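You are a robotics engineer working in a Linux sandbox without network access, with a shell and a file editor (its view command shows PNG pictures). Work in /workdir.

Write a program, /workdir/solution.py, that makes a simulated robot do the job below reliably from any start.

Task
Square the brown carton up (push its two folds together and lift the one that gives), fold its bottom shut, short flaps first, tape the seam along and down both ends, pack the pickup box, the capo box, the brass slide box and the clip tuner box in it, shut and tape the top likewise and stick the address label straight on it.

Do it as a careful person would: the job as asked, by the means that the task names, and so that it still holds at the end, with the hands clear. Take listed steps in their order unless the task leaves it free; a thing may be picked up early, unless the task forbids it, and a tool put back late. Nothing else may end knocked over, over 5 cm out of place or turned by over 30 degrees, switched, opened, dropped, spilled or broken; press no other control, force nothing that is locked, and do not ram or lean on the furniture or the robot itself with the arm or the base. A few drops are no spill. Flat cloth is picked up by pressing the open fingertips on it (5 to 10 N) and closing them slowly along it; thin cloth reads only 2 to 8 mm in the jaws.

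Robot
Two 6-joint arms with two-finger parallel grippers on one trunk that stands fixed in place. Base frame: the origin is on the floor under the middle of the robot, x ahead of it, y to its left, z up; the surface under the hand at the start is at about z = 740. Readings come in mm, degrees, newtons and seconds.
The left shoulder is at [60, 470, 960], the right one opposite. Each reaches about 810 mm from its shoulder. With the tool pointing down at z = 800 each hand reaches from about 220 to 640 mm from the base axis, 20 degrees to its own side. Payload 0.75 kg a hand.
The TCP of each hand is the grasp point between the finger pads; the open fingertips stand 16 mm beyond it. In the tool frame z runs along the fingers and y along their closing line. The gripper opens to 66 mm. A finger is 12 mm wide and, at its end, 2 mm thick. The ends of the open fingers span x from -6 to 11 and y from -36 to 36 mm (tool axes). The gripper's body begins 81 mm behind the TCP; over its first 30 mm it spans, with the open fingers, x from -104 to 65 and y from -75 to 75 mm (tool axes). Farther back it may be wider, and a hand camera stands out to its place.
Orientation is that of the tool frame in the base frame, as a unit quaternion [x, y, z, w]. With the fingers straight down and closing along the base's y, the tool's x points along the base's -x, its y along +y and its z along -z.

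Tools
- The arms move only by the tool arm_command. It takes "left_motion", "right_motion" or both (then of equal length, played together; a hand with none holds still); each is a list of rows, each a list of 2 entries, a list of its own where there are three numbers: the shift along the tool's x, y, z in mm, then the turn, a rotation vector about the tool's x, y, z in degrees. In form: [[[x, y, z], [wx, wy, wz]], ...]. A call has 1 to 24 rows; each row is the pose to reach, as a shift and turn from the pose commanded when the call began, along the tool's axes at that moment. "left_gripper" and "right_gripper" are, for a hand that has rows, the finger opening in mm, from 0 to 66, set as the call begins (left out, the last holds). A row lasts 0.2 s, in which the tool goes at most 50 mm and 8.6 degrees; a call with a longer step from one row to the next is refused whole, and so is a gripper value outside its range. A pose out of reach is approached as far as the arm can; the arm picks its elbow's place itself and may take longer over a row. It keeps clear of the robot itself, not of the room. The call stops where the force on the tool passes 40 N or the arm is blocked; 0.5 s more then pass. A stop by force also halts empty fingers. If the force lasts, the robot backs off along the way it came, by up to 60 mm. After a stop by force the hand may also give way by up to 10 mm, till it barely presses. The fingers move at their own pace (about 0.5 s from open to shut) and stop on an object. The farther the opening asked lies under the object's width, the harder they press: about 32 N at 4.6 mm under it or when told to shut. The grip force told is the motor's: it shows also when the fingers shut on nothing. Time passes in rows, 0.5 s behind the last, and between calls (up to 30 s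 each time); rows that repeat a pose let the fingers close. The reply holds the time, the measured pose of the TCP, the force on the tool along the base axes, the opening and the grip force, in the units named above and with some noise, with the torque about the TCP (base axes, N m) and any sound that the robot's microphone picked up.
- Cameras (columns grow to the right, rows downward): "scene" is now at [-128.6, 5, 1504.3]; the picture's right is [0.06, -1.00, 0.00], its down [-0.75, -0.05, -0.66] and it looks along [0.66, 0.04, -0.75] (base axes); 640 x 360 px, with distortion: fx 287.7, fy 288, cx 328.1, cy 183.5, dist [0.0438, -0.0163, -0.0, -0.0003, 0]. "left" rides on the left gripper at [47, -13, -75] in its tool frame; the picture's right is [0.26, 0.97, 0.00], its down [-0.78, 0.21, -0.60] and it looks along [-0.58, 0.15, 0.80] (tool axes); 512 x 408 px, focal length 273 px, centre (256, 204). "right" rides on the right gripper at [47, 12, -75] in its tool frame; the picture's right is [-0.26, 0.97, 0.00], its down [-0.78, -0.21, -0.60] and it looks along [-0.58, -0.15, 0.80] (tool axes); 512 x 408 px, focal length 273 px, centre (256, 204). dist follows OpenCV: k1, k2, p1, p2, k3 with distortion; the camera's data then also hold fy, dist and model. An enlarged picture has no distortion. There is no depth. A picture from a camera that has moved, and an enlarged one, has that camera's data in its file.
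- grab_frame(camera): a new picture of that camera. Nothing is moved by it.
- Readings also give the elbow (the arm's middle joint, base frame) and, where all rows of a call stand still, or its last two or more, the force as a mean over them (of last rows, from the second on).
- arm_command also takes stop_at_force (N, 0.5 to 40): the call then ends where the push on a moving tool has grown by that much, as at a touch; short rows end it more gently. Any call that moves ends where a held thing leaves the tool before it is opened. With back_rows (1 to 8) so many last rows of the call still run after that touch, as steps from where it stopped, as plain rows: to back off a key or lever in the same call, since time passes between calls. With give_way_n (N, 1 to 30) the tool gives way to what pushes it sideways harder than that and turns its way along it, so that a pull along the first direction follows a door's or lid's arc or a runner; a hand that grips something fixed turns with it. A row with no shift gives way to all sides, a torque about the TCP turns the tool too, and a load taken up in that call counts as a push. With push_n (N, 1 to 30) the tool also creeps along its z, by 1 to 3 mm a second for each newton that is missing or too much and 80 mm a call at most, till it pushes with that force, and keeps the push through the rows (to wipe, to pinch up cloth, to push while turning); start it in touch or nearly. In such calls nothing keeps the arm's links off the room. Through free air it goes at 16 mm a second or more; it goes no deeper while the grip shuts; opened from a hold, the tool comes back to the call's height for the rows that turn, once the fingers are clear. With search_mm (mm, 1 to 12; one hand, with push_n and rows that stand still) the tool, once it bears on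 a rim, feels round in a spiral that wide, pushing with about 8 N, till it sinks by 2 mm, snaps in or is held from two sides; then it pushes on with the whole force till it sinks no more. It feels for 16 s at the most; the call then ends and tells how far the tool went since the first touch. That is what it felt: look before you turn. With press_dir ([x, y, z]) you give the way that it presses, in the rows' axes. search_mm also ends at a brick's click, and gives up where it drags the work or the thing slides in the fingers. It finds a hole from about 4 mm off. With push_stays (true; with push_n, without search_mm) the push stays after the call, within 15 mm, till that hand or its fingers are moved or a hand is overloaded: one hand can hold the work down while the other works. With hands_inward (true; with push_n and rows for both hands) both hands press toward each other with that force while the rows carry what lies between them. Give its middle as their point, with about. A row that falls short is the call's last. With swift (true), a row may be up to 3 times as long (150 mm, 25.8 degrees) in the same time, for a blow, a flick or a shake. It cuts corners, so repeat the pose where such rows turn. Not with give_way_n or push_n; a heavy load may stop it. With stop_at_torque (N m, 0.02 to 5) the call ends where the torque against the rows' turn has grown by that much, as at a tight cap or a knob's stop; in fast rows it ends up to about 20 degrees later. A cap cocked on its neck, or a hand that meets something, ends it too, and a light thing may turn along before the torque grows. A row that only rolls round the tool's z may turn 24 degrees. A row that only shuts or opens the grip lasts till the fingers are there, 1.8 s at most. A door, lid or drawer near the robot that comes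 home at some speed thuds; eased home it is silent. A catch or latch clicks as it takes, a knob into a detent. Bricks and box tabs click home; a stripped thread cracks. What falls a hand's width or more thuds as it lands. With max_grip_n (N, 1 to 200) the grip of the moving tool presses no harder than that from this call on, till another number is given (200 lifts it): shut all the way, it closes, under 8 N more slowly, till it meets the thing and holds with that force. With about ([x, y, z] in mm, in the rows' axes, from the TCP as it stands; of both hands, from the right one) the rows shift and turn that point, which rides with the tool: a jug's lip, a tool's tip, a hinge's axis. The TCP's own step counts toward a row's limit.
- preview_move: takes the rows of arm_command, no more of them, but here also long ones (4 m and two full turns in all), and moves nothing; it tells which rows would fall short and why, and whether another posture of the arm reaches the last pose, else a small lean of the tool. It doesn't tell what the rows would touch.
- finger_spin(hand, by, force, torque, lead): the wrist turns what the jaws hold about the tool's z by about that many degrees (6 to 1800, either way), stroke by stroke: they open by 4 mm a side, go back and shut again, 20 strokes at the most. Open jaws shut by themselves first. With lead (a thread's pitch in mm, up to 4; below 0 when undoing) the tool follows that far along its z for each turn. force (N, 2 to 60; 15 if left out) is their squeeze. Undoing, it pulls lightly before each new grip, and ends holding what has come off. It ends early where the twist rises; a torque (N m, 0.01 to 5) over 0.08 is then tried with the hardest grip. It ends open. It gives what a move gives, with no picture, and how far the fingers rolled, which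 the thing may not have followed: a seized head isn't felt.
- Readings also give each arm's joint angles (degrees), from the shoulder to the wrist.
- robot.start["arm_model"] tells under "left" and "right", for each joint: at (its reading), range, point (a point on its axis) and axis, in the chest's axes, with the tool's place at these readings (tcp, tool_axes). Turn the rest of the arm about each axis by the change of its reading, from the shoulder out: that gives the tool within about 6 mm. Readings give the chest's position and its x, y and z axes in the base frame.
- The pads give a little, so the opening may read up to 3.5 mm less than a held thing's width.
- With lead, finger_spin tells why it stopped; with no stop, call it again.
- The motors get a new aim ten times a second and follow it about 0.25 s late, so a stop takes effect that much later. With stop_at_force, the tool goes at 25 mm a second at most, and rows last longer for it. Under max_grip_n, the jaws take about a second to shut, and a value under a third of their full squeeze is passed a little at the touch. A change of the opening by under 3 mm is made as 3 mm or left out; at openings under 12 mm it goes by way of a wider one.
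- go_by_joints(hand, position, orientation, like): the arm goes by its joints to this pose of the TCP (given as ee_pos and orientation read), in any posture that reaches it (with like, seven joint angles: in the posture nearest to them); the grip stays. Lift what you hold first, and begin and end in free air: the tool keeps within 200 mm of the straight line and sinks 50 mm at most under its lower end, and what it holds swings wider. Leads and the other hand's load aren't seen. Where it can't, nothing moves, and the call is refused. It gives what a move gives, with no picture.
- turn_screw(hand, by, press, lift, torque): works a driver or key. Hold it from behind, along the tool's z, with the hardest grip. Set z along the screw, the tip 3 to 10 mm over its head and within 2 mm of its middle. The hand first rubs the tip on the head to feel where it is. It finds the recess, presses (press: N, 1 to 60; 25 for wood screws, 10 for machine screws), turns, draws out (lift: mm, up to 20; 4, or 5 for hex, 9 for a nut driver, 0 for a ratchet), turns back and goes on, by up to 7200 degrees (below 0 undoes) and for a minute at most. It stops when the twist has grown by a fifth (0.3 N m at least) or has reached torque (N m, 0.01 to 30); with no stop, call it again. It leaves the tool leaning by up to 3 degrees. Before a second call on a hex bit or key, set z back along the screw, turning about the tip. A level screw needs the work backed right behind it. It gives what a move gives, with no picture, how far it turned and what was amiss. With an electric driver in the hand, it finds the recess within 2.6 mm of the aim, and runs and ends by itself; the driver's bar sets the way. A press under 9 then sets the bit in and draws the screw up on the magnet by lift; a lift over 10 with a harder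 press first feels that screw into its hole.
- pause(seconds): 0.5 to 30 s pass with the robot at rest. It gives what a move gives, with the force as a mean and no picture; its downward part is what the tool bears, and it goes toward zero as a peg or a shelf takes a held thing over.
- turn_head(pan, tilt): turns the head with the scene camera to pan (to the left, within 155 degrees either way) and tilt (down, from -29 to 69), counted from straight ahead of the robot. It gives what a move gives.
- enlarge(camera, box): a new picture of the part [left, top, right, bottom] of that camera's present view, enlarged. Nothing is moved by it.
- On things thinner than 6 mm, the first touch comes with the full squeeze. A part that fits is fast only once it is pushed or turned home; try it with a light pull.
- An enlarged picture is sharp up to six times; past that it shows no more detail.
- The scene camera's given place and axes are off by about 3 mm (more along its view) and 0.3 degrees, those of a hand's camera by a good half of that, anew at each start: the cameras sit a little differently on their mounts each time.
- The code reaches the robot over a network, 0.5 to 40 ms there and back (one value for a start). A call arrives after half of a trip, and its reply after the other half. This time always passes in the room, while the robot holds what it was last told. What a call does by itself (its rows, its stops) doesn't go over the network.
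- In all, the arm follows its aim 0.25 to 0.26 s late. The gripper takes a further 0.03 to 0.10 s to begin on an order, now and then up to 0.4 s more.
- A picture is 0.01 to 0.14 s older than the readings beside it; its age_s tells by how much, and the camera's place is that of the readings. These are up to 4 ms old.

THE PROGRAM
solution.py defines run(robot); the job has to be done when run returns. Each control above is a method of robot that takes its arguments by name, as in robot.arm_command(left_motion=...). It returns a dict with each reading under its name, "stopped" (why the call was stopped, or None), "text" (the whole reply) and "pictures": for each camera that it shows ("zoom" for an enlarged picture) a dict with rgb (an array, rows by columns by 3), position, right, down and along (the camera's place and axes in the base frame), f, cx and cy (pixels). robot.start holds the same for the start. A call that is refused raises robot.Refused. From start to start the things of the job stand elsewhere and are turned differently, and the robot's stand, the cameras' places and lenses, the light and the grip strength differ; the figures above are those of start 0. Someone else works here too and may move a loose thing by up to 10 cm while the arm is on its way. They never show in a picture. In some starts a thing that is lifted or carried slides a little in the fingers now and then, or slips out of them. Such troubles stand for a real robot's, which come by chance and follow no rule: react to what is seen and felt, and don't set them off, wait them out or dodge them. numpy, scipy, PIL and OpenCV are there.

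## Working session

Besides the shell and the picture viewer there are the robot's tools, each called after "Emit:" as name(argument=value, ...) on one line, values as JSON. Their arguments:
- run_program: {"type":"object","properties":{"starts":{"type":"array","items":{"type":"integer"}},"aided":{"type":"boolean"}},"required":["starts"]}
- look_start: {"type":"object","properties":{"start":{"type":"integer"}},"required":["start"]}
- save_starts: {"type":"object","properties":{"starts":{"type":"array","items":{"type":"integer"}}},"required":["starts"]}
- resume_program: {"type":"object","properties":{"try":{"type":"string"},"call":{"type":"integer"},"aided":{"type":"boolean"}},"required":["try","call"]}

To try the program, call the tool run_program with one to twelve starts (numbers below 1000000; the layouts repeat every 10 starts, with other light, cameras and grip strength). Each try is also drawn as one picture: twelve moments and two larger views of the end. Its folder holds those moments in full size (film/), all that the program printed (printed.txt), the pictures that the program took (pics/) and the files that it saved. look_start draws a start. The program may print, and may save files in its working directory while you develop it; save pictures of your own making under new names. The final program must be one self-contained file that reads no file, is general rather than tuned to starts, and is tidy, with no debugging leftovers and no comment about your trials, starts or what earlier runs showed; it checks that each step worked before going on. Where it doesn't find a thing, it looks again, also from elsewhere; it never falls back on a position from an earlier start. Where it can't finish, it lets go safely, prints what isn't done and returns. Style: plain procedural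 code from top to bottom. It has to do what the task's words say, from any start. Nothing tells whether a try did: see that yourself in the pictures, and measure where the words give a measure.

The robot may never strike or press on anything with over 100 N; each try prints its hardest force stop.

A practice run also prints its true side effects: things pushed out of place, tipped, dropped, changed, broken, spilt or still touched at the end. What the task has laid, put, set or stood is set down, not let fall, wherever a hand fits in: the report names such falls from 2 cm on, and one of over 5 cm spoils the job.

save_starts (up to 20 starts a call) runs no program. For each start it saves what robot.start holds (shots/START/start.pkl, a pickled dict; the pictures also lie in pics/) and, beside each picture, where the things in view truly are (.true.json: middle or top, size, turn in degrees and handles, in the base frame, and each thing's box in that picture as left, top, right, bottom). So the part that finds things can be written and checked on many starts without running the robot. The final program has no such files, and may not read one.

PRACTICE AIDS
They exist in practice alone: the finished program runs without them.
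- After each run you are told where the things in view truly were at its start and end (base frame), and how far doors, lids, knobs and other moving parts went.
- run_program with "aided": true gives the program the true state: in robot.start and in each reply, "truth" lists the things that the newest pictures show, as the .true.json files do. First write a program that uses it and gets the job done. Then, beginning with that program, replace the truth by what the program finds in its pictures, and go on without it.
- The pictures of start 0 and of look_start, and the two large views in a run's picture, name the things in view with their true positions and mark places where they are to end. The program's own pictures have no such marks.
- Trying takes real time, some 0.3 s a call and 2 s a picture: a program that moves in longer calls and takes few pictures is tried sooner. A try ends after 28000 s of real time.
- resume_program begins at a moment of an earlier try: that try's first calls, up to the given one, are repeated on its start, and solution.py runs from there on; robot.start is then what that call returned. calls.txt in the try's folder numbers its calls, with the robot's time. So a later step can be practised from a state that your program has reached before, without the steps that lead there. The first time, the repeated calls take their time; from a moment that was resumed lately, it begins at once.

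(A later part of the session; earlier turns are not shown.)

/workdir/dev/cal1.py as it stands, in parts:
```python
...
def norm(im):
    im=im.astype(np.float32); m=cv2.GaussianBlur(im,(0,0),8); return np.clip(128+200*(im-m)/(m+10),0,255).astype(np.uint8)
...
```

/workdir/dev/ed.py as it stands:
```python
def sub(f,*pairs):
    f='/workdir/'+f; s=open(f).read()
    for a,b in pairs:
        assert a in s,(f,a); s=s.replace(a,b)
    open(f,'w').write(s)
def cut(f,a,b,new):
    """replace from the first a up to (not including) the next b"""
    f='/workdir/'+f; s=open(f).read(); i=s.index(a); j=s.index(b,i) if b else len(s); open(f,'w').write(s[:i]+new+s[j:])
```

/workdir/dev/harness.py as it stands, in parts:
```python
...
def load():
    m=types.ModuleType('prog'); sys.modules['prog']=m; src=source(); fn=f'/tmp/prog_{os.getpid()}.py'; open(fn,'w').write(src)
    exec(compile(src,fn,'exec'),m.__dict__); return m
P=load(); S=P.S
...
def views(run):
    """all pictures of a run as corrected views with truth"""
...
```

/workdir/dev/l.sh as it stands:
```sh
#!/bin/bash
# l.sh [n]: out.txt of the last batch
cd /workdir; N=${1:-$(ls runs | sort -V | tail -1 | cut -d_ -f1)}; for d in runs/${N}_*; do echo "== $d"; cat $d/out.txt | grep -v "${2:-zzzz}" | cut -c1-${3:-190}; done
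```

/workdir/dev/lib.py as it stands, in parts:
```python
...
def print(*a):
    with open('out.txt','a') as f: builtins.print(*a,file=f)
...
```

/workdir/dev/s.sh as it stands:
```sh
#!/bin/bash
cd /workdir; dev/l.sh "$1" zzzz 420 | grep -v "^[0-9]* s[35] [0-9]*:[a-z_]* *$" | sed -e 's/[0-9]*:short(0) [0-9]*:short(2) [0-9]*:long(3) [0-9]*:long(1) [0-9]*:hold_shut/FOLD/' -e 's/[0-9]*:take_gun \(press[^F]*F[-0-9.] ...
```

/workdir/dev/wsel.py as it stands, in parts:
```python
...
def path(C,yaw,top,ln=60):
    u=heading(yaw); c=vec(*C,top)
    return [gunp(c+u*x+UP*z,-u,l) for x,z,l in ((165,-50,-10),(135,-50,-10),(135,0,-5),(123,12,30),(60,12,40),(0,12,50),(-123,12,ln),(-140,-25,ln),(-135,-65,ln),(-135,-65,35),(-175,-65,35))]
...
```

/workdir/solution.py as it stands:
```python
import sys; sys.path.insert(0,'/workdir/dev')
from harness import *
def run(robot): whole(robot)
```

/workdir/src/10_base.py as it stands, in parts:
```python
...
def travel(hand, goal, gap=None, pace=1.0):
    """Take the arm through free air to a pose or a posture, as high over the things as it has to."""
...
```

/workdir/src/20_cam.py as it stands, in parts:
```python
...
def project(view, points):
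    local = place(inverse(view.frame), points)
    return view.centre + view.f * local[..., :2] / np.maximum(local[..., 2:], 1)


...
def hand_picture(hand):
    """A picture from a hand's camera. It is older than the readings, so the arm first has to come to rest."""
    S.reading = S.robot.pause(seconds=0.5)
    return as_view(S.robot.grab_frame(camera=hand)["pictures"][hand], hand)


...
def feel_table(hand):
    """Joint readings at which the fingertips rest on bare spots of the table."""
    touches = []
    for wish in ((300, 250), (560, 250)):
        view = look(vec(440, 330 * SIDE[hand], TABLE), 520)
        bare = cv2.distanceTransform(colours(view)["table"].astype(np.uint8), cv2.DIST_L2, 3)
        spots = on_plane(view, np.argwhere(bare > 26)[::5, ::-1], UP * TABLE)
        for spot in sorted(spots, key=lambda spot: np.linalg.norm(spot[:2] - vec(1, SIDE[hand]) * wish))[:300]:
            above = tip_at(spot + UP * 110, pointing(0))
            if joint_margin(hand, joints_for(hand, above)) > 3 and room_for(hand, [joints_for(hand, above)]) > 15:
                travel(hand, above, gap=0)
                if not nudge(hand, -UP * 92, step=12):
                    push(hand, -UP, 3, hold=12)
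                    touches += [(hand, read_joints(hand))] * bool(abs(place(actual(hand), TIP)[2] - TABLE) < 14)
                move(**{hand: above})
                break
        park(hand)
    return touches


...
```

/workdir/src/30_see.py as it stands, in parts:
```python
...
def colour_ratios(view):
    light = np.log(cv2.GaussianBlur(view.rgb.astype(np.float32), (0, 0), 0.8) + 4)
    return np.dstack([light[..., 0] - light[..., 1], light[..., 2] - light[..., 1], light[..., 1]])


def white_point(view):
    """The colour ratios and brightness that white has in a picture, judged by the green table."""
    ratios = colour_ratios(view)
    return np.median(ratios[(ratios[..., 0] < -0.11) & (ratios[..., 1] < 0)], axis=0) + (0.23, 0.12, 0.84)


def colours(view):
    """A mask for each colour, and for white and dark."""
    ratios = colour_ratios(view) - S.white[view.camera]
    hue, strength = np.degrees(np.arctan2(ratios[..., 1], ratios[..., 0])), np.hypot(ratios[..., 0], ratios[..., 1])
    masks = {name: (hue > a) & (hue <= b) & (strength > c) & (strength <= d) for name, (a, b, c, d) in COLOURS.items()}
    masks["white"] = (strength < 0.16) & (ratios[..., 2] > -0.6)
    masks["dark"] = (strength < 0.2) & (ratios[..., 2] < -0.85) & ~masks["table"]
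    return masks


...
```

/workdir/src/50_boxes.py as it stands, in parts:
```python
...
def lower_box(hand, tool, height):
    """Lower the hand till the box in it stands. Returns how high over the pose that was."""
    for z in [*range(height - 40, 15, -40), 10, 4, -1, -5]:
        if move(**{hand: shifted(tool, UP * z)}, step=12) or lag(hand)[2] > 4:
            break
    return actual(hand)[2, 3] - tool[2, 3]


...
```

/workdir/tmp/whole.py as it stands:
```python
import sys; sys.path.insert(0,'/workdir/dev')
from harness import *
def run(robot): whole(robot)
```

View /workdir/tmp/a.png

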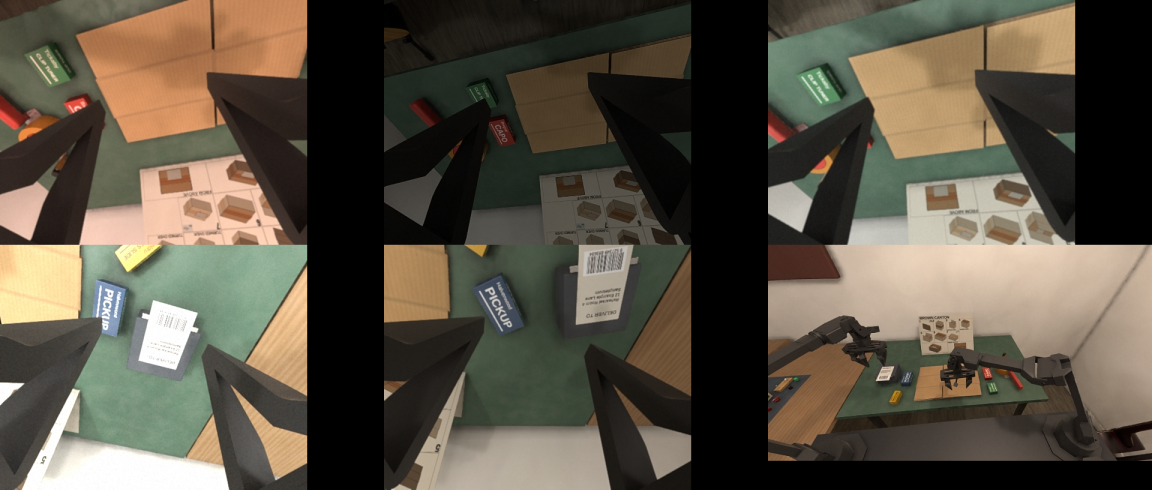

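```bash
cd /workdir && cat > tmp/v.py <<'E'
import sys,warnings; sys.path.insert(0,'/workdir/dev'); warnings.simplefilter('ignore')
from harness import *
def new(view,pc=20):
    r=P.colour_ratios(view)
    return np.median(r[np.abs(r[...,0]-np.percentile(r[...,0],pc))<0.06],axis=0)+(0.23,0.12,0.84)
for n in range(320,330):
    V=[v for v in views(f'124_start{n}') if v.kind=='zoom']
    first=V[0]; S.white={'scene':P.white_point(first)}
    mid=next(v for v in V[3:] if np.linalg.norm(P.project(v,P.vec(430,20,800))-(320,180))<15 and v.n>85)
    print(n,np.round(S.white['scene']*100),'900:',round(P.colours(first)['table'].mean(),2),np.round(new(first)*100),'520:',round(P.colours(mid)['table'].mean(),2),np.round(new(mid)*100))
E
python tmp/v.py; cat dev/ed.py
```

```text
320 [  3. -10. 548.] 900: 0.21 [  3. -10. 548.] 520: 0.43 [  3. -10. 533.]
321 [  3.  -4. 533.] 900: 0.24 [  3.  -4. 533.] 520: 0.46 [  3.  -4. 530.]
322 [  0.  -4. 531.] 900: 0.25 [  0.  -4. 531.] 520: 0.48 [  0.  -4. 524.]
323 [  4. -11. 549.] 900: 0.27 [  4. -11. 549.] 520: 0.52 [  4. -11. 536.]
324 [ -1.  -2. 528.] 900: 0.24 [ -1.  -2. 528.] 520: 0.45 [ -1.  -2. 519.]
325 [ -9.   5. 544.] 900: 0.24 [ -9.   6. 545.] 520: 0.48 [ -9.   6. 533.]
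326 [  4.  -8. 553.] 900: 0.26 [  4.  -7. 553.] 520: 0.51 [  4.  -7. 547.]
327 [  5.  -6. 561.] 900: 0.25 [  5.  -6. 561.] 520: 0.47 [  5.  -6. 554.]
328 [ -1.  -3. 542.] 900: 0.23 [ -1.  -3. 542.] 520: 0.43 [ -1.  -3. 534.]
329 [  5.  -4. 539.] 900: 0.27 [  5.  -4. 539.] 520: 0.52 [  5.  -4. 531.]
def sub(f,*pairs):
    f='/workdir/'+f; s=open(f).read()
    for a,b in pairs:
        assert a in s,(f,a); s=s.replace(a,b)
    open(f,'w').write(s)
def cut(f,a,b,new):
    """replace from the first a up to (not including) the next b"""
    f='/workdir/'+f; s=open(f).read(); i=s.index(a); j=s.index(b,i) if b else len(s); open(f,'w').write(s[:i]+new+s[j:])
```

```bash
cd /workdir && python - <<'E'
import sys; sys.path.insert(0,'dev')
from ed import *
cut('src/30_see.py','def white_point','def colours','''def white_point(view):
    """The colour ratios and brightness that white has in a picture, judged by the table as its least red area."""
    ratios = colour_ratios(view)
    table = np.abs(ratios[..., 0] - np.percentile(ratios[..., 0], 14)) < 0.06
    return np.median(ratios[table], axis=0) + (0.23, 0.12, 0.84)


''')
sub('src/20_cam.py',('''                travel(hand, above, gap=0)
''','''                travel(hand, above, gap=0)
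                S.white[hand] = white_point(hand_picture(hand))
'''),('''"""Joint readings at which the fingertips rest on bare spots of the table."""''','''"""Joint readings at which the fingertips rest on bare spots of the table, which also set the camera's white."""'''))
sub('src/50_boxes.py',('or lag(hand)[2] > 4:','or lag(hand)[2] > 4 + z / 25:'))
E
awk 'length>120' src/*.py; cp tmp/whole.py solution.py
```

```text
(no output)
```

Emit:
run_program(starts=[527,565,575,503,595,583,546,510,321,127,526,598], aided=true)

```text
start 527: the program ran to its end; ended at 1374 s after 669 calls; force stops 0; side effects: none; picture: runs/130_start527/film.png
truly, at the start (base frame, mm): brown carton middle [390.0, 135.0, 742.0], turned -90.0 degrees; pickup box middle [314.0, 406.0, 758.0], turned -5.0 degrees; brown carton inside top [345.0, 135.0, 828.0], turned -90.0 degrees; capo box middle [415.0, -218.0, 753.0], turned 2.0 degrees; brass slide box middle [384.0, 296.0, 757.0], turned 150.0 degrees; clip tuner box middle [290.0, -225.0, 755.0], turned 4.0 degrees; address label middle [425.0, 440.0, 815.0], turned -90.0 degrees; brown carton back bottom flap middle [296.0, -35.0, 752.0], turned to 0.0 degrees (shut 90.0, open 0.0); label feeder middle [451.0, 440.0, 777.0], turned -90.0 degrees; brown carton back wall middle [390.0, -35.0, 752.0], turned to 178.0 degrees (shut 90.0, open 0.0); brown carton front bottom flap middle [296.0, 135.0, 742.0], turned to 0.0 degrees (shut 90.0, open 0.0); brown carton left wall middle [390.0, 170.0, 749.0], turned to 2.0 degrees (shut 90.0, open 0.0); brown carton left bottom flap middle [300.0, 170.0, 749.0], turned to 0.0 degrees (shut 90.0, open 0.0); brown carton back top flap middle [484.0, -35.0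, 752.0], turned to 0.0 degrees (shut 90.0, open 0.0); brown carton left top flap middle [480.0, 170.0, 749.0], turned to 0.0 degrees (shut 90.0, open 0.0); brown carton front top flap middle [484.0, 135.0, 742.0], turned to 0.0 degrees (shut 90.0, open 0.0)
truly, at the end (base frame, mm): brown carton middle [444.0, 16.0, 792.0], turned -36.0 degrees; brass slide box middle [431.0, -89.0, 790.0], turned -36.0 degrees; address label middle [419.0, -22.0, 845.0], turned -126.0 degrees; label feeder middle [451.0, 440.0, 777.0], turned -90.0 degrees; red tape gun middle [424.0, -351.0, 769.0], turned 9.0 degrees
truly, parts that move: brown carton back bottom flap turns from 90 (shut) to 0 (open) degrees: 0 at the start, -1.8 to 90.3 on the way, 90 at the end; brown carton back wall turns from 90 (shut) to 0 (open) degrees: 178 at the start, 45 to 178 on the way, 90.5 at the end; brown carton front bottom flap turns from 90 (shut) to 0 (open) degrees: 0 at the start, 0 to 90.3 on the way, 90 at the end; brown carton left wall turns from 90 (shut) to 0 (open) degrees: 2 at the start, 2 to 135 on the way, 89.5 at the end; brown carton left bottom flap turns from 90 (shut) to 0 (open) degrees: 0 at the start, 0 to 119.3 on the way, 89.7 at the end; brown carton back top flap turns from 90 (shut) to 0 (open) degrees: 0 at the start, -2.9 to 90.3 on the way, 89.9 at the end; brown carton left top flap turns from 90 (shut) to 0 (open) degrees: 0 at the start, 0 to 105.2 on the way, 90 at the end; brown carton front top flap turns from 90 (shut) to 0 (open) degrees: 0 at the start, -1.9 to 90.3 on the way, 90.2 at the end

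start 565: the program ran to its end; ended at 1454 s after 697 calls; force stops 0; side effects: none; picture: runs/130_start565/film.png
truly, at the start (base frame, mm): pickup box middle [515.0, 320.0, 758.0], turned -2.0 degrees; brown carton inside top [445.0, 135.0, 828.0], turned -90.0 degrees; capo box middle [515.0, -218.0, 753.0], turned 2.0 degrees; brass slide box middle [379.0, 356.0, 757.0], turned -10.0 degrees; clip tuner box middle [390.0, -225.0, 755.0], turned 4.0 degrees; address label middle [525.0, 440.0, 815.0], turned -90.0 degrees; brown carton back bottom flap middle [396.0, -35.0, 752.0], turned to 0.0 degrees (shut 90.0, open 0.0); brown carton left bottom flap middle [400.0, 170.0, 749.0], turned to 0.0 degrees (shut 90.0, open 0.0); brown carton front bottom flap middle [396.0, 135.0, 742.0], turned to 0.0 degrees (shut 90.0, open 0.0); brown carton back wall middle [490.0, -35.0, 752.0], turned to 178.0 degrees (shut 90.0, open 0.0); brown carton left wall middle [490.0, 170.0, 749.0], turned to 2.0 degrees (shut 90.0, open 0.0); brown carton left top flap middle [580.0, 170.0, 749.0], turned to 0.0 degrees (shut 90.0, open 0.0); brown carton back top flap middle [584.0, -35.0, 752.0], turned to 0.0 degrees (shut 90.0, open 0.0); label feeder middle [551.0, 440.0, 777.0], turned -90.0 degrees; brown carton front top flap middle [584.0, 135.0, 742.0], turned to 0.0 degrees (shut 90.0, open 0.0)
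truly, at the end (base frame, mm): brown carton middle [445.0, 11.0, 792.0], turned -37.0 degrees; brass slide box middle [434.0, -91.0, 790.0], turned 143.0 degrees; address label middle [421.0, -27.0, 845.0], turned -128.0 degrees; label feeder middle [551.0, 440.0, 777.0], turned -90.0 degrees
truly, parts that move: brown carton back bottom flap turns from 90 (shut) to 0 (open) degrees: 0 at the start, -2.2 to 90.3 on the way, 90 at the end; brown carton left bottom flap turns from 90 (shut) to 0 (open) degrees: 0 at the start, -0.1 to 119.6 on the way, 89.7 at the end; brown carton front bottom flap turns from 90 (shut) to 0 (open) degrees: 0 at the start, 0 to 90.3 on the way, 90 at the end; brown carton back wall turns from 90 (shut) to 0 (open) degrees: 178 at the start, 45 to 178 on the way, 90.4 at the end; brown carton left wall turns from 90 (shut) to 0 (open) degrees: 2 at the start, 2 to 135 on the way, 89.6 at the end; brown carton left top flap turns from 90 (shut) to 0 (open) degrees: 0 at the start, 0 to 106.6 on the way, 90 at the end; brown carton back top flap turns from 90 (shut) to 0 (open) degrees: 0 at the start, -1 to 90.3 on the way, 89.9 at the end; brown carton front top flap turns from 90 (shut) to 0 (open) degrees: 0 at the start, -2.5 to 90.3 on the way, 90.2 at the end

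start 575: the program ran to its end; ended at 1402 s after 668 calls; force stops 0; side effects: none; picture: runs/130_start575/film.png
truly, at the start (base frame, mm): brown carton middle [490.0, 135.0, 742.0], turned -90.0 degrees; pickup box middle [515.0, 320.0, 758.0], turned -2.0 degrees; brown carton inside top [445.0, 135.0, 828.0], turned -90.0 degrees; capo box middle [515.0, -218.0, 753.0], turned 2.0 degrees; brass slide box middle [379.0, 356.0, 757.0], turned -10.0 degrees; clip tuner box middle [390.0, -225.0, 755.0], turned 4.0 degrees; address label middle [525.0, 440.0, 815.0], turned -90.0 degrees; brown carton back bottom flap middle [396.0, -35.0, 752.0], turned to 0.0 degrees (shut 90.0, open 0.0); brown carton back wall middle [490.0, -35.0, 752.0], turned to 178.0 degrees (shut 90.0, open 0.0); brown carton front bottom flap middle [396.0, 135.0, 742.0], turned to 0.0 degrees (shut 90.0, open 0.0); brown carton left bottom flap middle [400.0, 170.0, 749.0], turned to 0.0 degrees (shut 90.0, open 0.0); brown carton left wall middle [490.0, 170.0, 749.0], turned to 2.0 degrees (shut 90.0, open 0.0); label feeder middle [551.0, 440.0, 777.0], turned -90.0 degrees; brown carton back top flap middle [584.0, -35.0, 752.0], turned to 0.0 degrees (shut 90.0, open 0.0); brown carton front top flap middle [584.0, 135.0, 742.0], turned to 0.0 degrees (shut 90.0, open 0.0); brown carton left top flap middle [580.0, 170.0, 749.0], turned to 0.0 degrees (shut 90.0, open 0.0)
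truly, at the end (base frame, mm): brown carton middle [446.0, 17.0, 792.0], turned -36.0 degrees; brass slide box middle [437.0, -87.0, 790.0], turned 144.0 degrees; address label middle [422.0, -25.0, 845.0], turned -126.0 degrees; label feeder middle [551.0, 440.0, 777.0], turned -90.0 degrees
truly, parts that move: brown carton back bottom flap turns from 90 (shut) to 0 (open) degrees: 0 at the start, -1.8 to 90.3 on the way, 90 at the end; brown carton back wall turns from 90 (shut) to 0 (open) degrees: 178 at the start, 45 to 178 on the way, 90.4 at the end; brown carton front bottom flap turns from 90 (shut) to 0 (open) degrees: 0 at the start, 0 to 90.3 on the way, 90 at the end; brown carton left bottom flap turns from 90 (shut) to 0 (open) degrees: 0 at the start, 0 to 119.5 on the way, 89.7 at the end; brown carton left wall turns from 90 (shut) to 0 (open) degrees: 2 at the start, 2 to 135 on the way, 89.6 at the end; brown carton back top flap turns from 90 (shut) to 0 (open) degrees: 0 at the start, -1.5 to 90.3 on the way, 89.9 at the end; brown carton front top flap turns from 90 (shut) to 0 (open) degrees: 0 at the start, -2.9 to 90.3 on the way, 90.3 at the end; brown carton left top flap turns from 90 (shut) to 0 (open) degrees: 0 at the start, 0 to 106.6 on the way, 90 at the end

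start 503: the program ran to its end; ended at 1344 s after 630 calls; force stops 0; side effects: none; picture: runs/130_start503/film.png
truly, at the start (base frame, mm): brown carton middle [440.0, 135.0, 742.0], turned -90.0 degrees; pickup box middle [465.0, 320.0, 758.0], turned -2.0 degrees; brown carton inside top [395.0, 135.0, 828.0], turned -90.0 degrees; capo box middle [465.0, -218.0, 753.0], turned 2.0 degrees; brass slide box middle [353.0, 358.0, 757.0], turned -42.0 degrees; clip tuner box middle [340.0, -225.0, 755.0], turned 4.0 degrees; address label middle [475.0, 440.0, 815.0], turned -90.0 degrees; brown carton back bottom flap middle [346.0, -35.0, 752.0], turned to 0.0 degrees (shut 90.0, open 0.0); brown carton back wall middle [440.0, -35.0, 752.0], turned to 178.0 degrees (shut 90.0, open 0.0); label feeder middle [501.0, 440.0, 777.0], turned -90.0 degrees; brown carton back top flap middle [534.0, -35.0, 752.0], turned to 0.0 degrees (shut 90.0, open 0.0); brown carton front bottom flap middle [346.0, 135.0, 742.0], turned to 0.0 degrees (shut 90.0, open 0.0); brown carton left bottom flap middle [350.0, 170.0, 749.0], turned to 0.0 degrees (shut 90.0, open 0.0); brown carton left wall middle [440.0, 170.0, 749.0], turned to 2.0 degrees (shut 90.0, open 0.0); brown carton front top flap middle [534.0, 135.0, 742.0], turned to 0.0 degrees (shut 90.0, open 0.0); brown carton left top flap middle [530.0, 170.0, 749.0], turned to 0.0 degrees (shut 90.0, open 0.0)
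truly, at the end (base frame, mm): brown carton middle [453.0, 14.0, 792.0], turned -37.0 degrees; brass slide box middle [444.0, -85.0, 790.0], turned -36.0 degrees; address label middle [431.0, -24.0, 845.0], turned -127.0 degrees; red tape gun middle [481.0, -345.0, 769.0], turned 10.0 degrees
truly, parts that move: brown carton back bottom flap turns from 90 (shut) to 0 (open) degrees: 0 at the start, -2 to 90.3 on the way, 90 at the end; brown carton back wall turns from 90 (shut) to 0 (open) degrees: 178 at the start, 45 to 178 on the way, 90.5 at the end; brown carton back top flap turns from 90 (shut) to 0 (open) degrees: 0 at the start, -1.3 to 90.3 on the way, 90 at the end; brown carton front bottom flap turns from 90 (shut) to 0 (open) degrees: 0 at the start, 0 to 90.3 on the way, 90 at the end; brown carton left bottom flap turns from 90 (shut) to 0 (open) degrees: 0 at the start, 0 to 118.9 on the way, 89.7 at the end; brown carton left wall turns from 90 (shut) to 0 (open) degrees: 2 at the start, 2 to 135 on the way, 89.5 at the end; brown carton front top flap turns from 90 (shut) to 0 (open) degrees: 0 at the start, -1.7 to 90.3 on the way, 90.2 at the end; brown carton left top flap turns from 90 (shut) to 0 (open) degrees: 0 at the start, 0 to 105.5 on the way, 90 at the end

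start 595: the program ran to its end; ended at 1427 s after 679 calls; force stops 0; side effects: none; picture: runs/130_start595/film.png
truly, at the start (base frame, mm): brown carton middle [490.0, 135.0, 742.0], turned -90.0 degrees; pickup box middle [515.0, 320.0, 758.0], turned -2.0 degrees; brown carton inside top [445.0, 135.0, 828.0], turned -90.0 degrees; capo box middle [515.0, -218.0, 753.0], turned 2.0 degrees; brass slide box middle [379.0, 356.0, 757.0], turned -10.0 degrees; clip tuner box middle [390.0, -225.0, 755.0], turned 4.0 degrees; address label middle [525.0, 440.0, 815.0], turned -90.0 degrees; brown carton back bottom flap middle [396.0, -35.0, 752.0], turned to 0.0 degrees (shut 90.0, open 0.0); brown carton front bottom flap middle [396.0, 135.0, 742.0], turned to 0.0 degrees (shut 90.0, open 0.0); brown carton back wall middle [490.0, -35.0, 752.0], turned to 178.0 degrees (shut 90.0, open 0.0); brown carton left bottom flap middle [400.0, 170.0, 749.0], turned to 0.0 degrees (shut 90.0, open 0.0); brown carton left wall middle [490.0, 170.0, 749.0], turned to 2.0 degrees (shut 90.0, open 0.0); brown carton back top flap middle [584.0, -35.0, 752.0], turned to 0.0 degrees (shut 90.0, open 0.0); label feeder middle [551.0, 440.0, 777.0], turned -90.0 degrees; brown carton front top flap middle [584.0, 135.0, 742.0], turned to 0.0 degrees (shut 90.0, open 0.0); brown carton left top flap middle [580.0, 170.0, 749.0], turned to 0.0 degrees (shut 90.0, open 0.0)
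truly, at the end (base frame, mm): brown carton middle [452.0, 17.0, 792.0], turned -36.0 degrees; brass slide box middle [364.0, -28.0, 800.0], turned 145.0 degrees; address label middle [426.0, -21.0, 845.0], turned -127.0 degrees; label feeder middle [551.0, 440.0, 777.0], turned -90.0 degrees
truly, parts that move: brown carton back bottom flap turns from 90 (shut) to 0 (open) degrees: 0 at the start, -1.5 to 90.3 on the way, 90 at the end; brown carton front bottom flap turns from 90 (shut) to 0 (open) degrees: 0 at the start, 0 to 90.3 on the way, 90 at the end; brown carton back wall turns from 90 (shut) to 0 (open) degrees: 178 at the start, 45 to 178 on the way, 90.5 at the end; brown carton left bottom flap turns from 90 (shut) to 0 (open) degrees: 0 at the start, 0 to 120.3 on the way, 89.7 at the end; brown carton left wall turns from 90 (shut) to 0 (open) degrees: 2 at the start, 2 to 135 on the way, 89.5 at the end; brown carton back top flap turns from 90 (shut) to 0 (open) degrees: 0 at the start, -3 to 90.3 on the way, 89.9 at the end; brown carton front top flap turns from 90 (shut) to 0 (open) degrees: 0 at the start, -1.6 to 90.3 on the way, 90.2 at the end; brown carton left top flap turns from 90 (shut) to 0 (open) degrees: 0 at the start, 0 to 103.9 on the way, 90 at the end

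start 583: the program ran to its end; ended at 1366 s after 644 calls; force stops 0; side effects: none; picture: runs/130_start583/film.png
truly, at the start (base frame, mm): brown carton middle [440.0, 135.0, 742.0], turned -90.0 degrees; pickup box middle [465.0, 320.0, 758.0], turned -2.0 degrees; brown carton inside top [395.0, 135.0, 828.0], turned -90.0 degrees; capo box middle [465.0, -218.0, 753.0], turned 2.0 degrees; brass slide box middle [353.0, 358.0, 757.0], turned -42.0 degrees; clip tuner box middle [340.0, -225.0, 755.0], turned 4.0 degrees; address label middle [475.0, 440.0, 815.0], turned -90.0 degrees; label feeder middle [501.0, 440.0, 777.0], turned -90.0 degrees; brown carton back bottom flap middle [346.0, -35.0, 752.0], turned to 0.0 degrees (shut 90.0, open 0.0); brown carton back wall middle [440.0, -35.0, 752.0], turned to 178.0 degrees (shut 90.0, open 0.0); brown carton front bottom flap middle [346.0, 135.0, 742.0], turned to 0.0 degrees (shut 90.0, open 0.0); brown carton left bottom flap middle [350.0, 170.0, 749.0], turned to 0.0 degrees (shut 90.0, open 0.0); brown carton left wall middle [440.0, 170.0, 749.0], turned to 2.0 degrees (shut 90.0, open 0.0); brown carton back top flap middle [534.0, -35.0, 752.0], turned to 0.0 degrees (shut 90.0, open 0.0); brown carton left top flap middle [530.0, 170.0, 749.0], turned to 0.0 degrees (shut 90.0, open 0.0); brown carton front top flap middle [534.0, 135.0, 742.0], turned to 0.0 degrees (shut 90.0, open 0.0)
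truly, at the end (base frame, mm): brown carton middle [458.0, 10.0, 792.0], turned -37.0 degrees; brass slide box middle [444.0, -88.0, 790.0], turned 145.0 degrees; address label middle [433.0, -27.0, 845.0], turned -127.0 degrees; label feeder middle [501.0, 440.0, 777.0], turned -90.0 degrees; red tape gun middle [473.0, -350.0, 769.0], turned 9.0 degrees
truly, parts that move: brown carton back bottom flap turns from 90 (shut) to 0 (open) degrees: 0 at the start, -2.1 to 90.3 on the way, 90 at the end; brown carton back wall turns from 90 (shut) to 0 (open) degrees: 178 at the start, 45 to 178 on the way, 90.4 at the end; brown carton front bottom flap turns from 90 (shut) to 0 (open) degrees: 0 at the start, 0 to 90.3 on the way, 90 at the end; brown carton left bottom flap turns from 90 (shut) to 0 (open) degrees: 0 at the start, 0 to 119.2 on the way, 89.7 at the end; brown carton left wall turns from 90 (shut) to 0 (open) degrees: 2 at the start, 2 to 135 on the way, 89.6 at the end; brown carton back top flap turns from 90 (shut) to 0 (open) degrees: 0 at the start, -2.7 to 90.3 on the way, 89.9 at the end; brown carton left top flap turns from 90 (shut) to 0 (open) degrees: 0 at the start, 0 to 105.6 on the way, 89.9 at the end; brown carton front top flap turns from 90 (shut) to 0 (open) degrees: 0 at the start, -2 to 90.3 on the way, 90.2 at the end

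start 546: the program ran to its end; ended at 1310 s after 621 calls; force stops 0; side effects: none; picture: runs/130_start546/film.png
truly, at the start (base frame, mm): brown carton middle [476.0, 103.0, 742.0], turned -96.0 degrees; pickup box middle [508.0, 316.0, 758.0], turned 31.0 degrees; brown carton inside top [432.0, 107.0, 828.0], turned -96.0 degrees; capo box middle [403.0, -223.0, 753.0], turned -11.0 degrees; brass slide box middle [394.0, 286.0, 757.0], turned -25.0 degrees; clip tuner box middle [306.0, -239.0, 755.0], turned -98.0 degrees; address label middle [440.0, 471.0, 815.0], turned -74.0 degrees; brown carton back bottom flap middle [366.0, -57.0, 752.0], turned to 0.0 degrees (shut 90.0, open 0.0); brown carton back wall middle [459.0, -66.0, 752.0], turned to 178.0 degrees (shut 90.0, open 0.0); label feeder middle [465.0, 478.0, 777.0], turned -74.0 degrees; brown carton front bottom flap middle [383.0, 112.0, 742.0], turned to 0.0 degrees (shut 90.0, open 0.0); brown carton left bottom flap middle [390.0, 147.0, 749.0], turned to 0.0 degrees (shut 90.0, open 0.0); brown carton back top flap middle [552.0, -76.0, 752.0], turned to 0.0 degrees (shut 90.0, open 0.0); brown carton left wall middle [480.0, 138.0, 749.0], turned to 2.0 degrees (shut 90.0, open 0.0); brown carton front top flap middle [569.0, 93.0, 742.0], turned to 0.0 degrees (shut 90.0, open 0.0); brown carton left top flap middle [569.0, 129.0, 749.0], turned to 0.0 degrees (shut 90.0, open 0.0)
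truly, at the end (base frame, mm): brown carton middle [452.0, 9.0, 792.0], turned -38.0 degrees; brass slide box middle [436.0, -94.0, 790.0], turned -36.0 degrees; clip tuner box middle [359.0, -32.0, 798.0], turned -38.0 degrees; address label middle [424.0, -30.0, 845.0], turned -128.0 degrees
truly, parts that move: brown carton back bottom flap turns from 90 (shut) to 0 (open) degrees: 0 at the start, -1.5 to 90.3 on the way, 90 at the end; brown carton back wall turns from 90 (shut) to 0 (open) degrees: 178 at the start, 45 to 178 on the way, 90.3 at the end; brown carton front bottom flap turns from 90 (shut) to 0 (open) degrees: 0 at the start, 0 to 90.3 on the way, 90 at the end; brown carton left bottom flap turns from 90 (shut) to 0 (open) degrees: 0 at the start, 0 to 119.1 on the way, 89.7 at the end; brown carton back top flap turns from 90 (shut) to 0 (open) degrees: 0 at the start, -2 to 90.3 on the way, 90 at the end; brown carton left wall turns from 90 (shut) to 0 (open) degrees: 2 at the start, 2 to 135 on the way, 89.7 at the end; brown carton front top flap turns from 90 (shut) to 0 (open) degrees: 0 at the start, -1.8 to 90.3 on the way, 90.3 at the end; brown carton left top flap turns from 90 (shut) to 0 (open) degrees: 0 at the start, 0 to 104.8 on the way, 90 at the end

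start 510: the program ran to its end; ended at 1276 s after 591 calls; force stops 0; side effects: none; picture: runs/130_start510/film.png
truly, at the start (base frame, mm): brown carton middle [452.0, 88.0, 742.0], turned -81.0 degrees; pickup box middle [623.0, 274.0, 758.0], turned -42.0 degrees; brown carton inside top [408.0, 81.0, 828.0], turned -81.0 degrees; capo box middle [549.0, -303.0, 753.0], turned 35.0 degrees; brass slide box middle [366.0, 305.0, 757.0], turned -17.0 degrees; clip tuner box middle [388.0, -270.0, 755.0], turned 7.0 degrees; address label middle [460.0, 448.0, 815.0], turned -105.0 degrees; brown carton left wall middle [447.0, 122.0, 749.0], turned to 2.0 degrees (shut 90.0, open 0.0); brown carton left bottom flap middle [358.0, 109.0, 749.0], turned to 0.0 degrees (shut 90.0, open 0.0); brown carton left top flap middle [536.0, 136.0, 749.0], turned to 0.0 degrees (shut 90.0, open 0.0); label feeder middle [485.0, 441.0, 777.0], turned -105.0 degrees; brown carton front bottom flap middle [359.0, 74.0, 742.0], turned to 0.0 degrees (shut 90.0, open 0.0); brown carton front top flap middle [545.0, 102.0, 742.0], turned to 0.0 degrees (shut 90.0, open 0.0); brown carton back bottom flap middle [385.0, -94.0, 752.0], turned to 0.0 degrees (shut 90.0, open 0.0); brown carton back wall middle [477.0, -80.0, 752.0], turned to 178.0 degrees (shut 90.0, open 0.0); brown carton back top flap middle [570.0, -66.0, 752.0], turned to 0.0 degrees (shut 90.0, open 0.0)
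truly, at the end (base frame, mm): brown carton middle [449.0, 14.0, 792.0], turned -37.0 degrees; brass slide box middle [438.0, -85.0, 790.0], turned -36.0 degrees; address label middle [424.0, -24.0, 845.0], turned -127.0 degrees; label feeder middle [485.0, 441.0, 777.0], turned -105.0 degrees; red tape gun middle [521.0, -444.0, 769.0], turned 7.0 degrees
truly, parts that move: brown carton left wall turns from 90 (shut) to 0 (open) degrees: 2 at the start, 2 to 135 on the way, 89.6 at the end; brown carton left bottom flap turns from 90 (shut) to 0 (open) degrees: 0 at the start, 0 to 121.4 on the way, 89.7 at the end; brown carton left top flap turns from 90 (shut) to 0 (open) degrees: 0 at the start, 0 to 106.6 on the way, 90 at the end; brown carton front bottom flap turns from 90 (shut) to 0 (open) degrees: 0 at the start, 0 to 90.3 on the way, 90 at the end; brown carton front top flap turns from 90 (shut) to 0 (open) degrees: 0 at the start, -2.1 to 90.3 on the way, 90.3 at the end; brown carton back bottom flap turns from 90 (shut) to 0 (open) degrees: 0 at the start, -1.7 to 90.3 on the way, 90 at the end; brown carton back wall turns from 90 (shut) to 0 (open) degrees: 178 at the start, 45 to 178 on the way, 90.4 at the end; brown carton back top flap turns from 90 (shut) to 0 (open) degrees: 0 at the start, -1.6 to 90.3 on the way, 89.9 at the end

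start 321: the program ran to its end; ended at 1423 s after 666 calls; force stops 0; side effects: none; picture: runs/130_start321/film.png
truly, at the start (base frame, mm): brown carton middle [394.0, 128.0, 742.0], turned -119.0 degrees; pickup box middle [364.0, 333.0, 758.0], turned -177.0 degrees; brown carton inside top [355.0, 149.0, 828.0], turned -119.0 degrees; capo box middle [449.0, -220.0, 753.0], turned 6.0 degrees; brass slide box middle [233.0, 295.0, 757.0], turned -11.0 degrees; clip tuner box middle [233.0, -230.0, 755.0], turned -13.0 degrees; address label middle [399.0, 472.0, 815.0], turned -66.0 degrees; brown carton back wall middle [313.0, -21.0, 752.0], turned to 178.0 degrees (shut 90.0, open 0.0); label feeder middle [423.0, 483.0, 777.0], turned -66.0 degrees; brown carton back bottom flap middle [231.0, 23.0, 752.0], turned to 0.0 degrees (shut 90.0, open 0.0); brown carton back top flap middle [395.0, -66.0, 752.0], turned to 0.0 degrees (shut 90.0, open 0.0); brown carton front bottom flap middle [312.0, 173.0, 742.0], turned to 0.0 degrees (shut 90.0, open 0.0); brown carton left wall middle [411.0, 159.0, 749.0], turned to 2.0 degrees (shut 90.0, open 0.0); brown carton left bottom flap middle [332.0, 202.0, 749.0], turned to 0.0 degrees (shut 90.0, open 0.0); brown carton front top flap middle [477.0, 83.0, 742.0], turned to 0.0 degrees (shut 90.0, open 0.0); brown carton left top flap middle [490.0, 116.0, 749.0], turned to 0.0 degrees (shut 90.0, open 0.0)
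truly, at the end (base frame, mm): brown carton middle [447.0, 7.0, 792.0], turned -38.0 degrees; brass slide box middle [430.0, -95.0, 790.0], turned 142.0 degrees; address label middle [418.0, -35.0, 845.0], turned -129.0 degrees; red tape gun middle [390.0, -399.0, 769.0], turned -8.0 degrees
truly, parts that move: brown carton back wall turns from 90 (shut) to 0 (open) degrees: 178 at the start, 45 to 178 on the way, 90.5 at the end; brown carton back bottom flap turns from 90 (shut) to 0 (open) degrees: 0 at the start, -1.7 to 90.3 on the way, 90 at the end; brown carton back top flap turns from 90 (shut) to 0 (open) degrees: 0 at the start, -1.7 to 90.3 on the way, 90.1 at the end; brown carton front bottom flap turns from 90 (shut) to 0 (open) degrees: 0 at the start, 0 to 90.3 on the way, 90 at the end; brown carton left wall turns from 90 (shut) to 0 (open) degrees: 2 at the start, 2 to 135 on the way, 89.5 at the end; brown carton left bottom flap turns from 90 (shut) to 0 (open) degrees: 0 at the start, 0 to 119.7 on the way, 89.7 at the end; brown carton front top flap turns from 90 (shut) to 0 (open) degrees: 0 at the start, -1.9 to 90.3 on the way, 90.2 at the end; brown carton left top flap turns from 90 (shut) to 0 (open) degrees: 0 at the start, 0 to 104.2 on the way, 89.9 at the end

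start 127: the program ran to its end; ended at 1368 s after 666 calls; force stops 0; side effects: none; picture: runs/130_start127/film.png
truly, at the start (base frame, mm): brown carton middle [390.0, 135.0, 742.0], turned -90.0 degrees; pickup box middle [314.0, 406.0, 758.0], turned -5.0 degrees; brown carton inside top [345.0, 135.0, 828.0], turned -90.0 degrees; capo box middle [415.0, -218.0, 753.0], turned 2.0 degrees; brass slide box middle [384.0, 296.0, 757.0], turned 150.0 degrees; clip tuner box middle [290.0, -225.0, 755.0], turned 4.0 degrees; address label middle [425.0, 440.0, 815.0], turned -90.0 degrees; brown carton back wall middle [390.0, -35.0, 752.0], turned to 178.0 degrees (shut 90.0, open 0.0); brown carton back bottom flap middle [296.0, -35.0, 752.0], turned to 0.0 degrees (shut 90.0, open 0.0); brown carton back top flap middle [484.0, -35.0, 752.0], turned to 0.0 degrees (shut 90.0, open 0.0); label feeder middle [451.0, 440.0, 777.0], turned -90.0 degrees; brown carton front bottom flap middle [296.0, 135.0, 742.0], turned to 0.0 degrees (shut 90.0, open 0.0); brown carton left wall middle [390.0, 170.0, 749.0], turned to 2.0 degrees (shut 90.0, open 0.0); brown carton left bottom flap middle [300.0, 170.0, 749.0], turned to 0.0 degrees (shut 90.0, open 0.0); brown carton front top flap middle [484.0, 135.0, 742.0], turned to 0.0 degrees (shut 90.0, open 0.0); brown carton left top flap middle [480.0, 170.0, 749.0], turned to 0.0 degrees (shut 90.0, open 0.0)
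truly, at the end (base frame, mm): brown carton middle [445.0, 10.0, 792.0], turned -37.0 degrees; brass slide box middle [432.0, -93.0, 790.0], turned -37.0 degrees; address label middle [419.0, -27.0, 845.0], turned -127.0 degrees; label feeder middle [451.0, 440.0, 777.0], turned -90.0 degrees; red tape gun middle [432.0, -350.0, 769.0], turned 8.0 degrees
truly, parts that move: brown carton back wall turns from 90 (shut) to 0 (open) degrees: 178 at the start, 45 to 178 on the way, 90.4 at the end; brown carton back bottom flap turns from 90 (shut) to 0 (open) degrees: 0 at the start, -1.9 to 90.3 on the way, 90 at the end; brown carton back top flap turns from 90 (shut) to 0 (open) degrees: 0 at the start, -3.2 to 90.3 on the way, 90 at the end; brown carton front bottom flap turns from 90 (shut) to 0 (open) degrees: 0 at the start, 0 to 90.3 on the way, 90 at the end; brown carton left wall turns from 90 (shut) to 0 (open) degrees: 2 at the start, 2 to 135 on the way, 89.6 at the end; brown carton left bottom flap turns from 90 (shut) to 0 (open) degrees: 0 at the start, 0 to 118.8 on the way, 89.7 at the end; brown carton front top flap turns from 90 (shut) to 0 (open) degrees: 0 at the start, -2 to 90.3 on the way, 90.2 at the end; brown carton left top flap turns from 90 (shut) to 0 (open) degrees: 0 at the start, 0 to 105.1 on the way, 90 at the end

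start 526: the program ran to its end; ended at 1312 s after 612 calls; force stops 0; side effects: none; picture: runs/130_start526/film.png
truly, at the start (base frame, mm): brown carton middle [476.0, 102.0, 742.0], turned -96.0 degrees; pickup box middle [508.0, 316.0, 758.0], turned 30.0 degrees; brown carton inside top [432.0, 107.0, 828.0], turned -96.0 degrees; capo box middle [403.0, -223.0, 753.0], turned -11.0 degrees; brass slide box middle [394.0, 286.0, 757.0], turned -25.0 degrees; clip tuner box middle [306.0, -239.0, 755.0], turned -98.0 degrees; address label middle [440.0, 471.0, 815.0], turned -74.0 degrees; label feeder middle [465.0, 478.0, 777.0], turned -74.0 degrees; brown carton back bottom flap middle [366.0, -57.0, 752.0], turned to 0.0 degrees (shut 90.0, open 0.0); brown carton left bottom flap middle [390.0, 147.0, 749.0], turned to 0.0 degrees (shut 90.0, open 0.0); brown carton left wall middle [480.0, 137.0, 749.0], turned to 2.0 degrees (shut 90.0, open 0.0); brown carton back wall middle [459.0, -67.0, 752.0], turned to 178.0 degrees (shut 90.0, open 0.0); brown carton front bottom flap middle [383.0, 112.0, 742.0], turned to 0.0 degrees (shut 90.0, open 0.0); brown carton left top flap middle [569.0, 128.0, 749.0], turned to 0.0 degrees (shut 90.0, open 0.0); brown carton front top flap middle [570.0, 93.0, 742.0], turned to 0.0 degrees (shut 90.0, open 0.0); brown carton back top flap middle [552.0, -76.0, 752.0], turned to 0.0 degrees (shut 90.0, open 0.0)
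truly, at the end (base frame, mm): brown carton middle [448.0, 7.0, 792.0], turned -37.0 degrees; brass slide box middle [436.0, -92.0, 790.0], turned -37.0 degrees; clip tuner box middle [358.0, -33.0, 798.0], turned -38.0 degrees; address label middle [427.0, -31.0, 845.0], turned -126.0 degrees
truly, parts that move: brown carton back bottom flap turns from 90 (shut) to 0 (open) degrees: 0 at the start, -2.2 to 90.3 on the way, 90 at the end; brown carton left bottom flap turns from 90 (shut) to 0 (open) degrees: 0 at the start, 0 to 119.5 on the way, 89.7 at the end; brown carton left wall turns from 90 (shut) to 0 (open) degrees: 2 at the start, 2 to 135 on the way, 89.5 at the end; brown carton back wall turns from 90 (shut) to 0 (open) degrees: 178 at the start, 45 to 178 on the way, 90.5 at the end; brown carton front bottom flap turns from 90 (shut) to 0 (open) degrees: 0 at the start, 0 to 90.3 on the way, 90 at the end; brown carton left top flap turns from 90 (shut) to 0 (open) degrees: 0 at the start, 0 to 105.1 on the way, 90 at the end; brown carton front top flap turns from 90 (shut) to 0 (open) degrees: 0 at the start, -1.2 to 90.3 on the way, 90.2 at the end; brown carton back top flap turns from 90 (shut) to 0 (open) degrees: 0 at the start, -2.5 to 90.3 on the way, 89.9 at the end

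start 598: the program ran to its end; ended at 1438 s after 686 calls; force stops 0; side effects: none; picture: runs/130_start598/film.png
truly, at the start (base frame, mm): brown carton middle [340.0, 135.0, 742.0], turned -90.0 degrees; pickup box middle [365.0, 320.0, 758.0], turned -2.0 degrees; brown carton inside top [295.0, 135.0, 828.0], turned -90.0 degrees; capo box middle [365.0, -218.0, 753.0], turned 2.0 degrees; brass slide box middle [241.0, 356.0, 757.0], turned -155.0 degrees; clip tuner box middle [240.0, -225.0, 755.0], turned 4.0 degrees; address label middle [375.0, 440.0, 815.0], turned -90.0 degrees; brown carton back bottom flap middle [246.0, -35.0, 752.0], turned to 0.0 degrees (shut 90.0, open 0.0); brown carton back wall middle [340.0, -35.0, 752.0], turned to 178.0 degrees (shut 90.0, open 0.0); label feeder middle [401.0, 440.0, 777.0], turned -90.0 degrees; brown carton back top flap middle [434.0, -35.0, 752.0], turned to 0.0 degrees (shut 90.0, open 0.0); brown carton front bottom flap middle [246.0, 135.0, 742.0], turned to 0.0 degrees (shut 90.0, open 0.0); brown carton left bottom flap middle [250.0, 170.0, 749.0], turned to 0.0 degrees (shut 90.0, open 0.0); brown carton left wall middle [340.0, 170.0, 749.0], turned to 2.0 degrees (shut 90.0, open 0.0); brown carton front top flap middle [434.0, 135.0, 742.0], turned to 0.0 degrees (shut 90.0, open 0.0); brown carton left top flap middle [430.0, 170.0, 749.0], turned to 0.0 degrees (shut 90.0, open 0.0)
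truly, at the end (base frame, mm): brown carton middle [452.0, 12.0, 792.0], turned -37.0 degrees; brass slide box middle [362.0, -34.0, 800.0], turned 143.0 degrees; address label middle [427.0, -31.0, 845.0], turned -129.0 degrees; label feeder middle [401.0, 440.0, 777.0], turned -90.0 degrees; red tape gun middle [356.0, -351.0, 769.0], turned 8.0 degrees
truly, parts that move: brown carton back bottom flap turns from 90 (shut) to 0 (open) degrees: 0 at the start, -1.5 to 90.3 on the way, 90 at the end; brown carton back wall turns from 90 (shut) to 0 (open) degrees: 178 at the start, 45 to 178 on the way, 90.5 at the end; brown carton back top flap turns from 90 (shut) to 0 (open) degrees: 0 at the start, -2.8 to 90.3 on the way, 90 at the end; brown carton front bottom flap turns from 90 (shut) to 0 (open) degrees: 0 at the start, 0 to 90.3 on the way, 90 at the end; brown carton left bottom flap turns from 90 (shut) to 0 (open) degrees: 0 at the start, 0 to 121.7 on the way, 89.7 at the end; brown carton left wall turns from 90 (shut) to 0 (open) degrees: 2 at the start, 2 to 135 on the way, 89.5 at the end; brown carton front top flap turns from 90 (shut) to 0 (open) degrees: 0 at the start, -1.8 to 90.3 on the way, 90.2 at the end; brown carton left top flap turns from 90 (shut) to 0 (open) degrees: 0 at the start, 0 to 103.9 on the way, 89.9 at the end
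```

```bash
cd /workdir; dev/s.sh 130 | cut -c1-260 | grep -v "s2 \|s9 \|s4 FOLD TAPE press[^:]*$\|s7 [0-9]*:shift_carton FOLD TAPE press[^:]*$"; tail -qn1 runs/130_*/out.txt | sort | uniq -c; cat runs/130_*/printed.txt | head; python - <<'E'
import sys; sys.path.insert(0,'/workdir/dev')
from harness import *
for f in sorted(glob.glob('runs/130_start*/ck_*step2.pkl')):
    d=pickle.load(open(f,'rb'))['S']; print(f.split('/')[1],*[f"{k[0]} {np.round(v*100)}" for k,v in d['white'].items()])
E
```

```text
== runs/130_start127
374 s6 ALL4 488:(clip t) 
== runs/130_start321
238 s4 FOLD 288:slide_gun 287:take_gun press[-19.5   6.2   7.8] F-6.3 311:start_tape 319:end_tape 339:slide_gun 349:is_taped=True  @[ 340 -137] -36.0
492 s7 495:shift_carton FOLD 553:slide_gun 552:take_gun press[-22.    6.2   5.8] F-6.1 576:start_tape 584:end_tape 604:slide_gun 614:is_taped=True  @[447   7] -38.0
== runs/130_start503
== runs/130_start510
  [337] STOP stopped in row 5 (right hand): the held thing left the tool
293 s6 298:(pickup) 326:(capo) 354:(capo) 382:(brass ) 409:(clip t) 
== runs/130_start526
== runs/130_start527
374 s6 ALL4 488:(clip t) 
  [629] left hand out of reach, approached as far as the arm can : row 5 (row 5: the arm would meet the robot's body; short by 6.0 mm and 0.0 degrees)
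== runs/130_start546
342 s6 347:(pickup) ALL4 
== runs/130_start565
255 s4 FOLD 304:take_gun press[-16.2   5.1   5.7] F-7.3 319:start_tape 327:end_tape 350:slide_gun 360:is_taped=True  @[ 344 -136] -36.0
389 s6 ALL4 504:(clip t) 
== runs/130_start575
255 s4 258:short(0) 266:short(2) 274:long(3) 287:shift_carton 296:long(1) 306:hold_shut 313:take_gun press[-17.8   4.8   6.8] F-7.2 328:start_tape 336:end_tape 358:slide_gun 368:is_taped=True  @[ 364 -149] -35.0
== runs/130_start583
== runs/130_start595
256 s4 259:short(0) 267:short(2) 275:long(3) 288:shift_carton 297:long(1) 307:hold_shut TAPE press[-15.8   6.    7. ] F-7.2  @[ 358 -140] -37.0
499 s7 502:shift_carton FOLD 559:take_gun press[-16.    4.7   6. ] F-7.5 584:start_tape 592:end_tape 613:slide_gun 623:is_taped=True  @[451  15] -37.0
== runs/130_start598
256 s4 FOLD 306:slide_gun 305:take_gun press[-21.    5.6   5.7] F-6.5 330:start_tape 338:end_tape 359:slide_gun 369:is_taped=True  @[ 344 -131] -38.0
509 s7 512:shift_carton FOLD 570:slide_gun 569:take_gun press[-22.2   4.5   4.6] F-6.8 593:start_tape 601:end_tape 622:slide_gun 632:is_taped=True  @[452  11] -37.0
     12 Done: the carton is packed, taped and labelled.
130_start127 l [  6.  -1. 532.] r [-18.   9. 552.] s [  2.  -3. 530.]
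130_start321 l [ 26. -18. 542.] r [  8.  -5. 550.] s [  3.  -4. 533.]
130_start503 l [  4.  -4. 567.] r [  2.  -4. 556.] s [  1.  -4. 561.]
130_start510 l [ -5.   6. 531.] r [ -3.   6. 536.] s [ -2.   2. 544.]
130_start526 l [  8. -10. 483.] r [ 12. -11. 522.] s [  6.  -8. 547.]
130_start527 l [  0.  -2. 527.] r [ 21. -10. 535.] s [ -0.  -1. 541.]
130_start546 l [ 11. -13. 526.] r [ 12. -13. 538.] s [  9. -13. 546.]
130_start565 l [  3.  -4. 562.] r [  3.  -8. 444.] s [  1.  -6. 542.]
130_start575 l [  4.  -5. 544.] r [  5.  -3. 549.] s [  1.  -6. 551.]
130_start583 l [ 13.  -8. 525.] r [  2.   0. 553.] s [  5.  -4. 514.]
130_start595 l [  4.  -5. 527.] r [  5.  -8. 521.] s [ 12. -13. 542.]
130_start598 l [  3.  -7. 565.] r [  6.  -8. 558.] s [  4.  -7. 557.]
```

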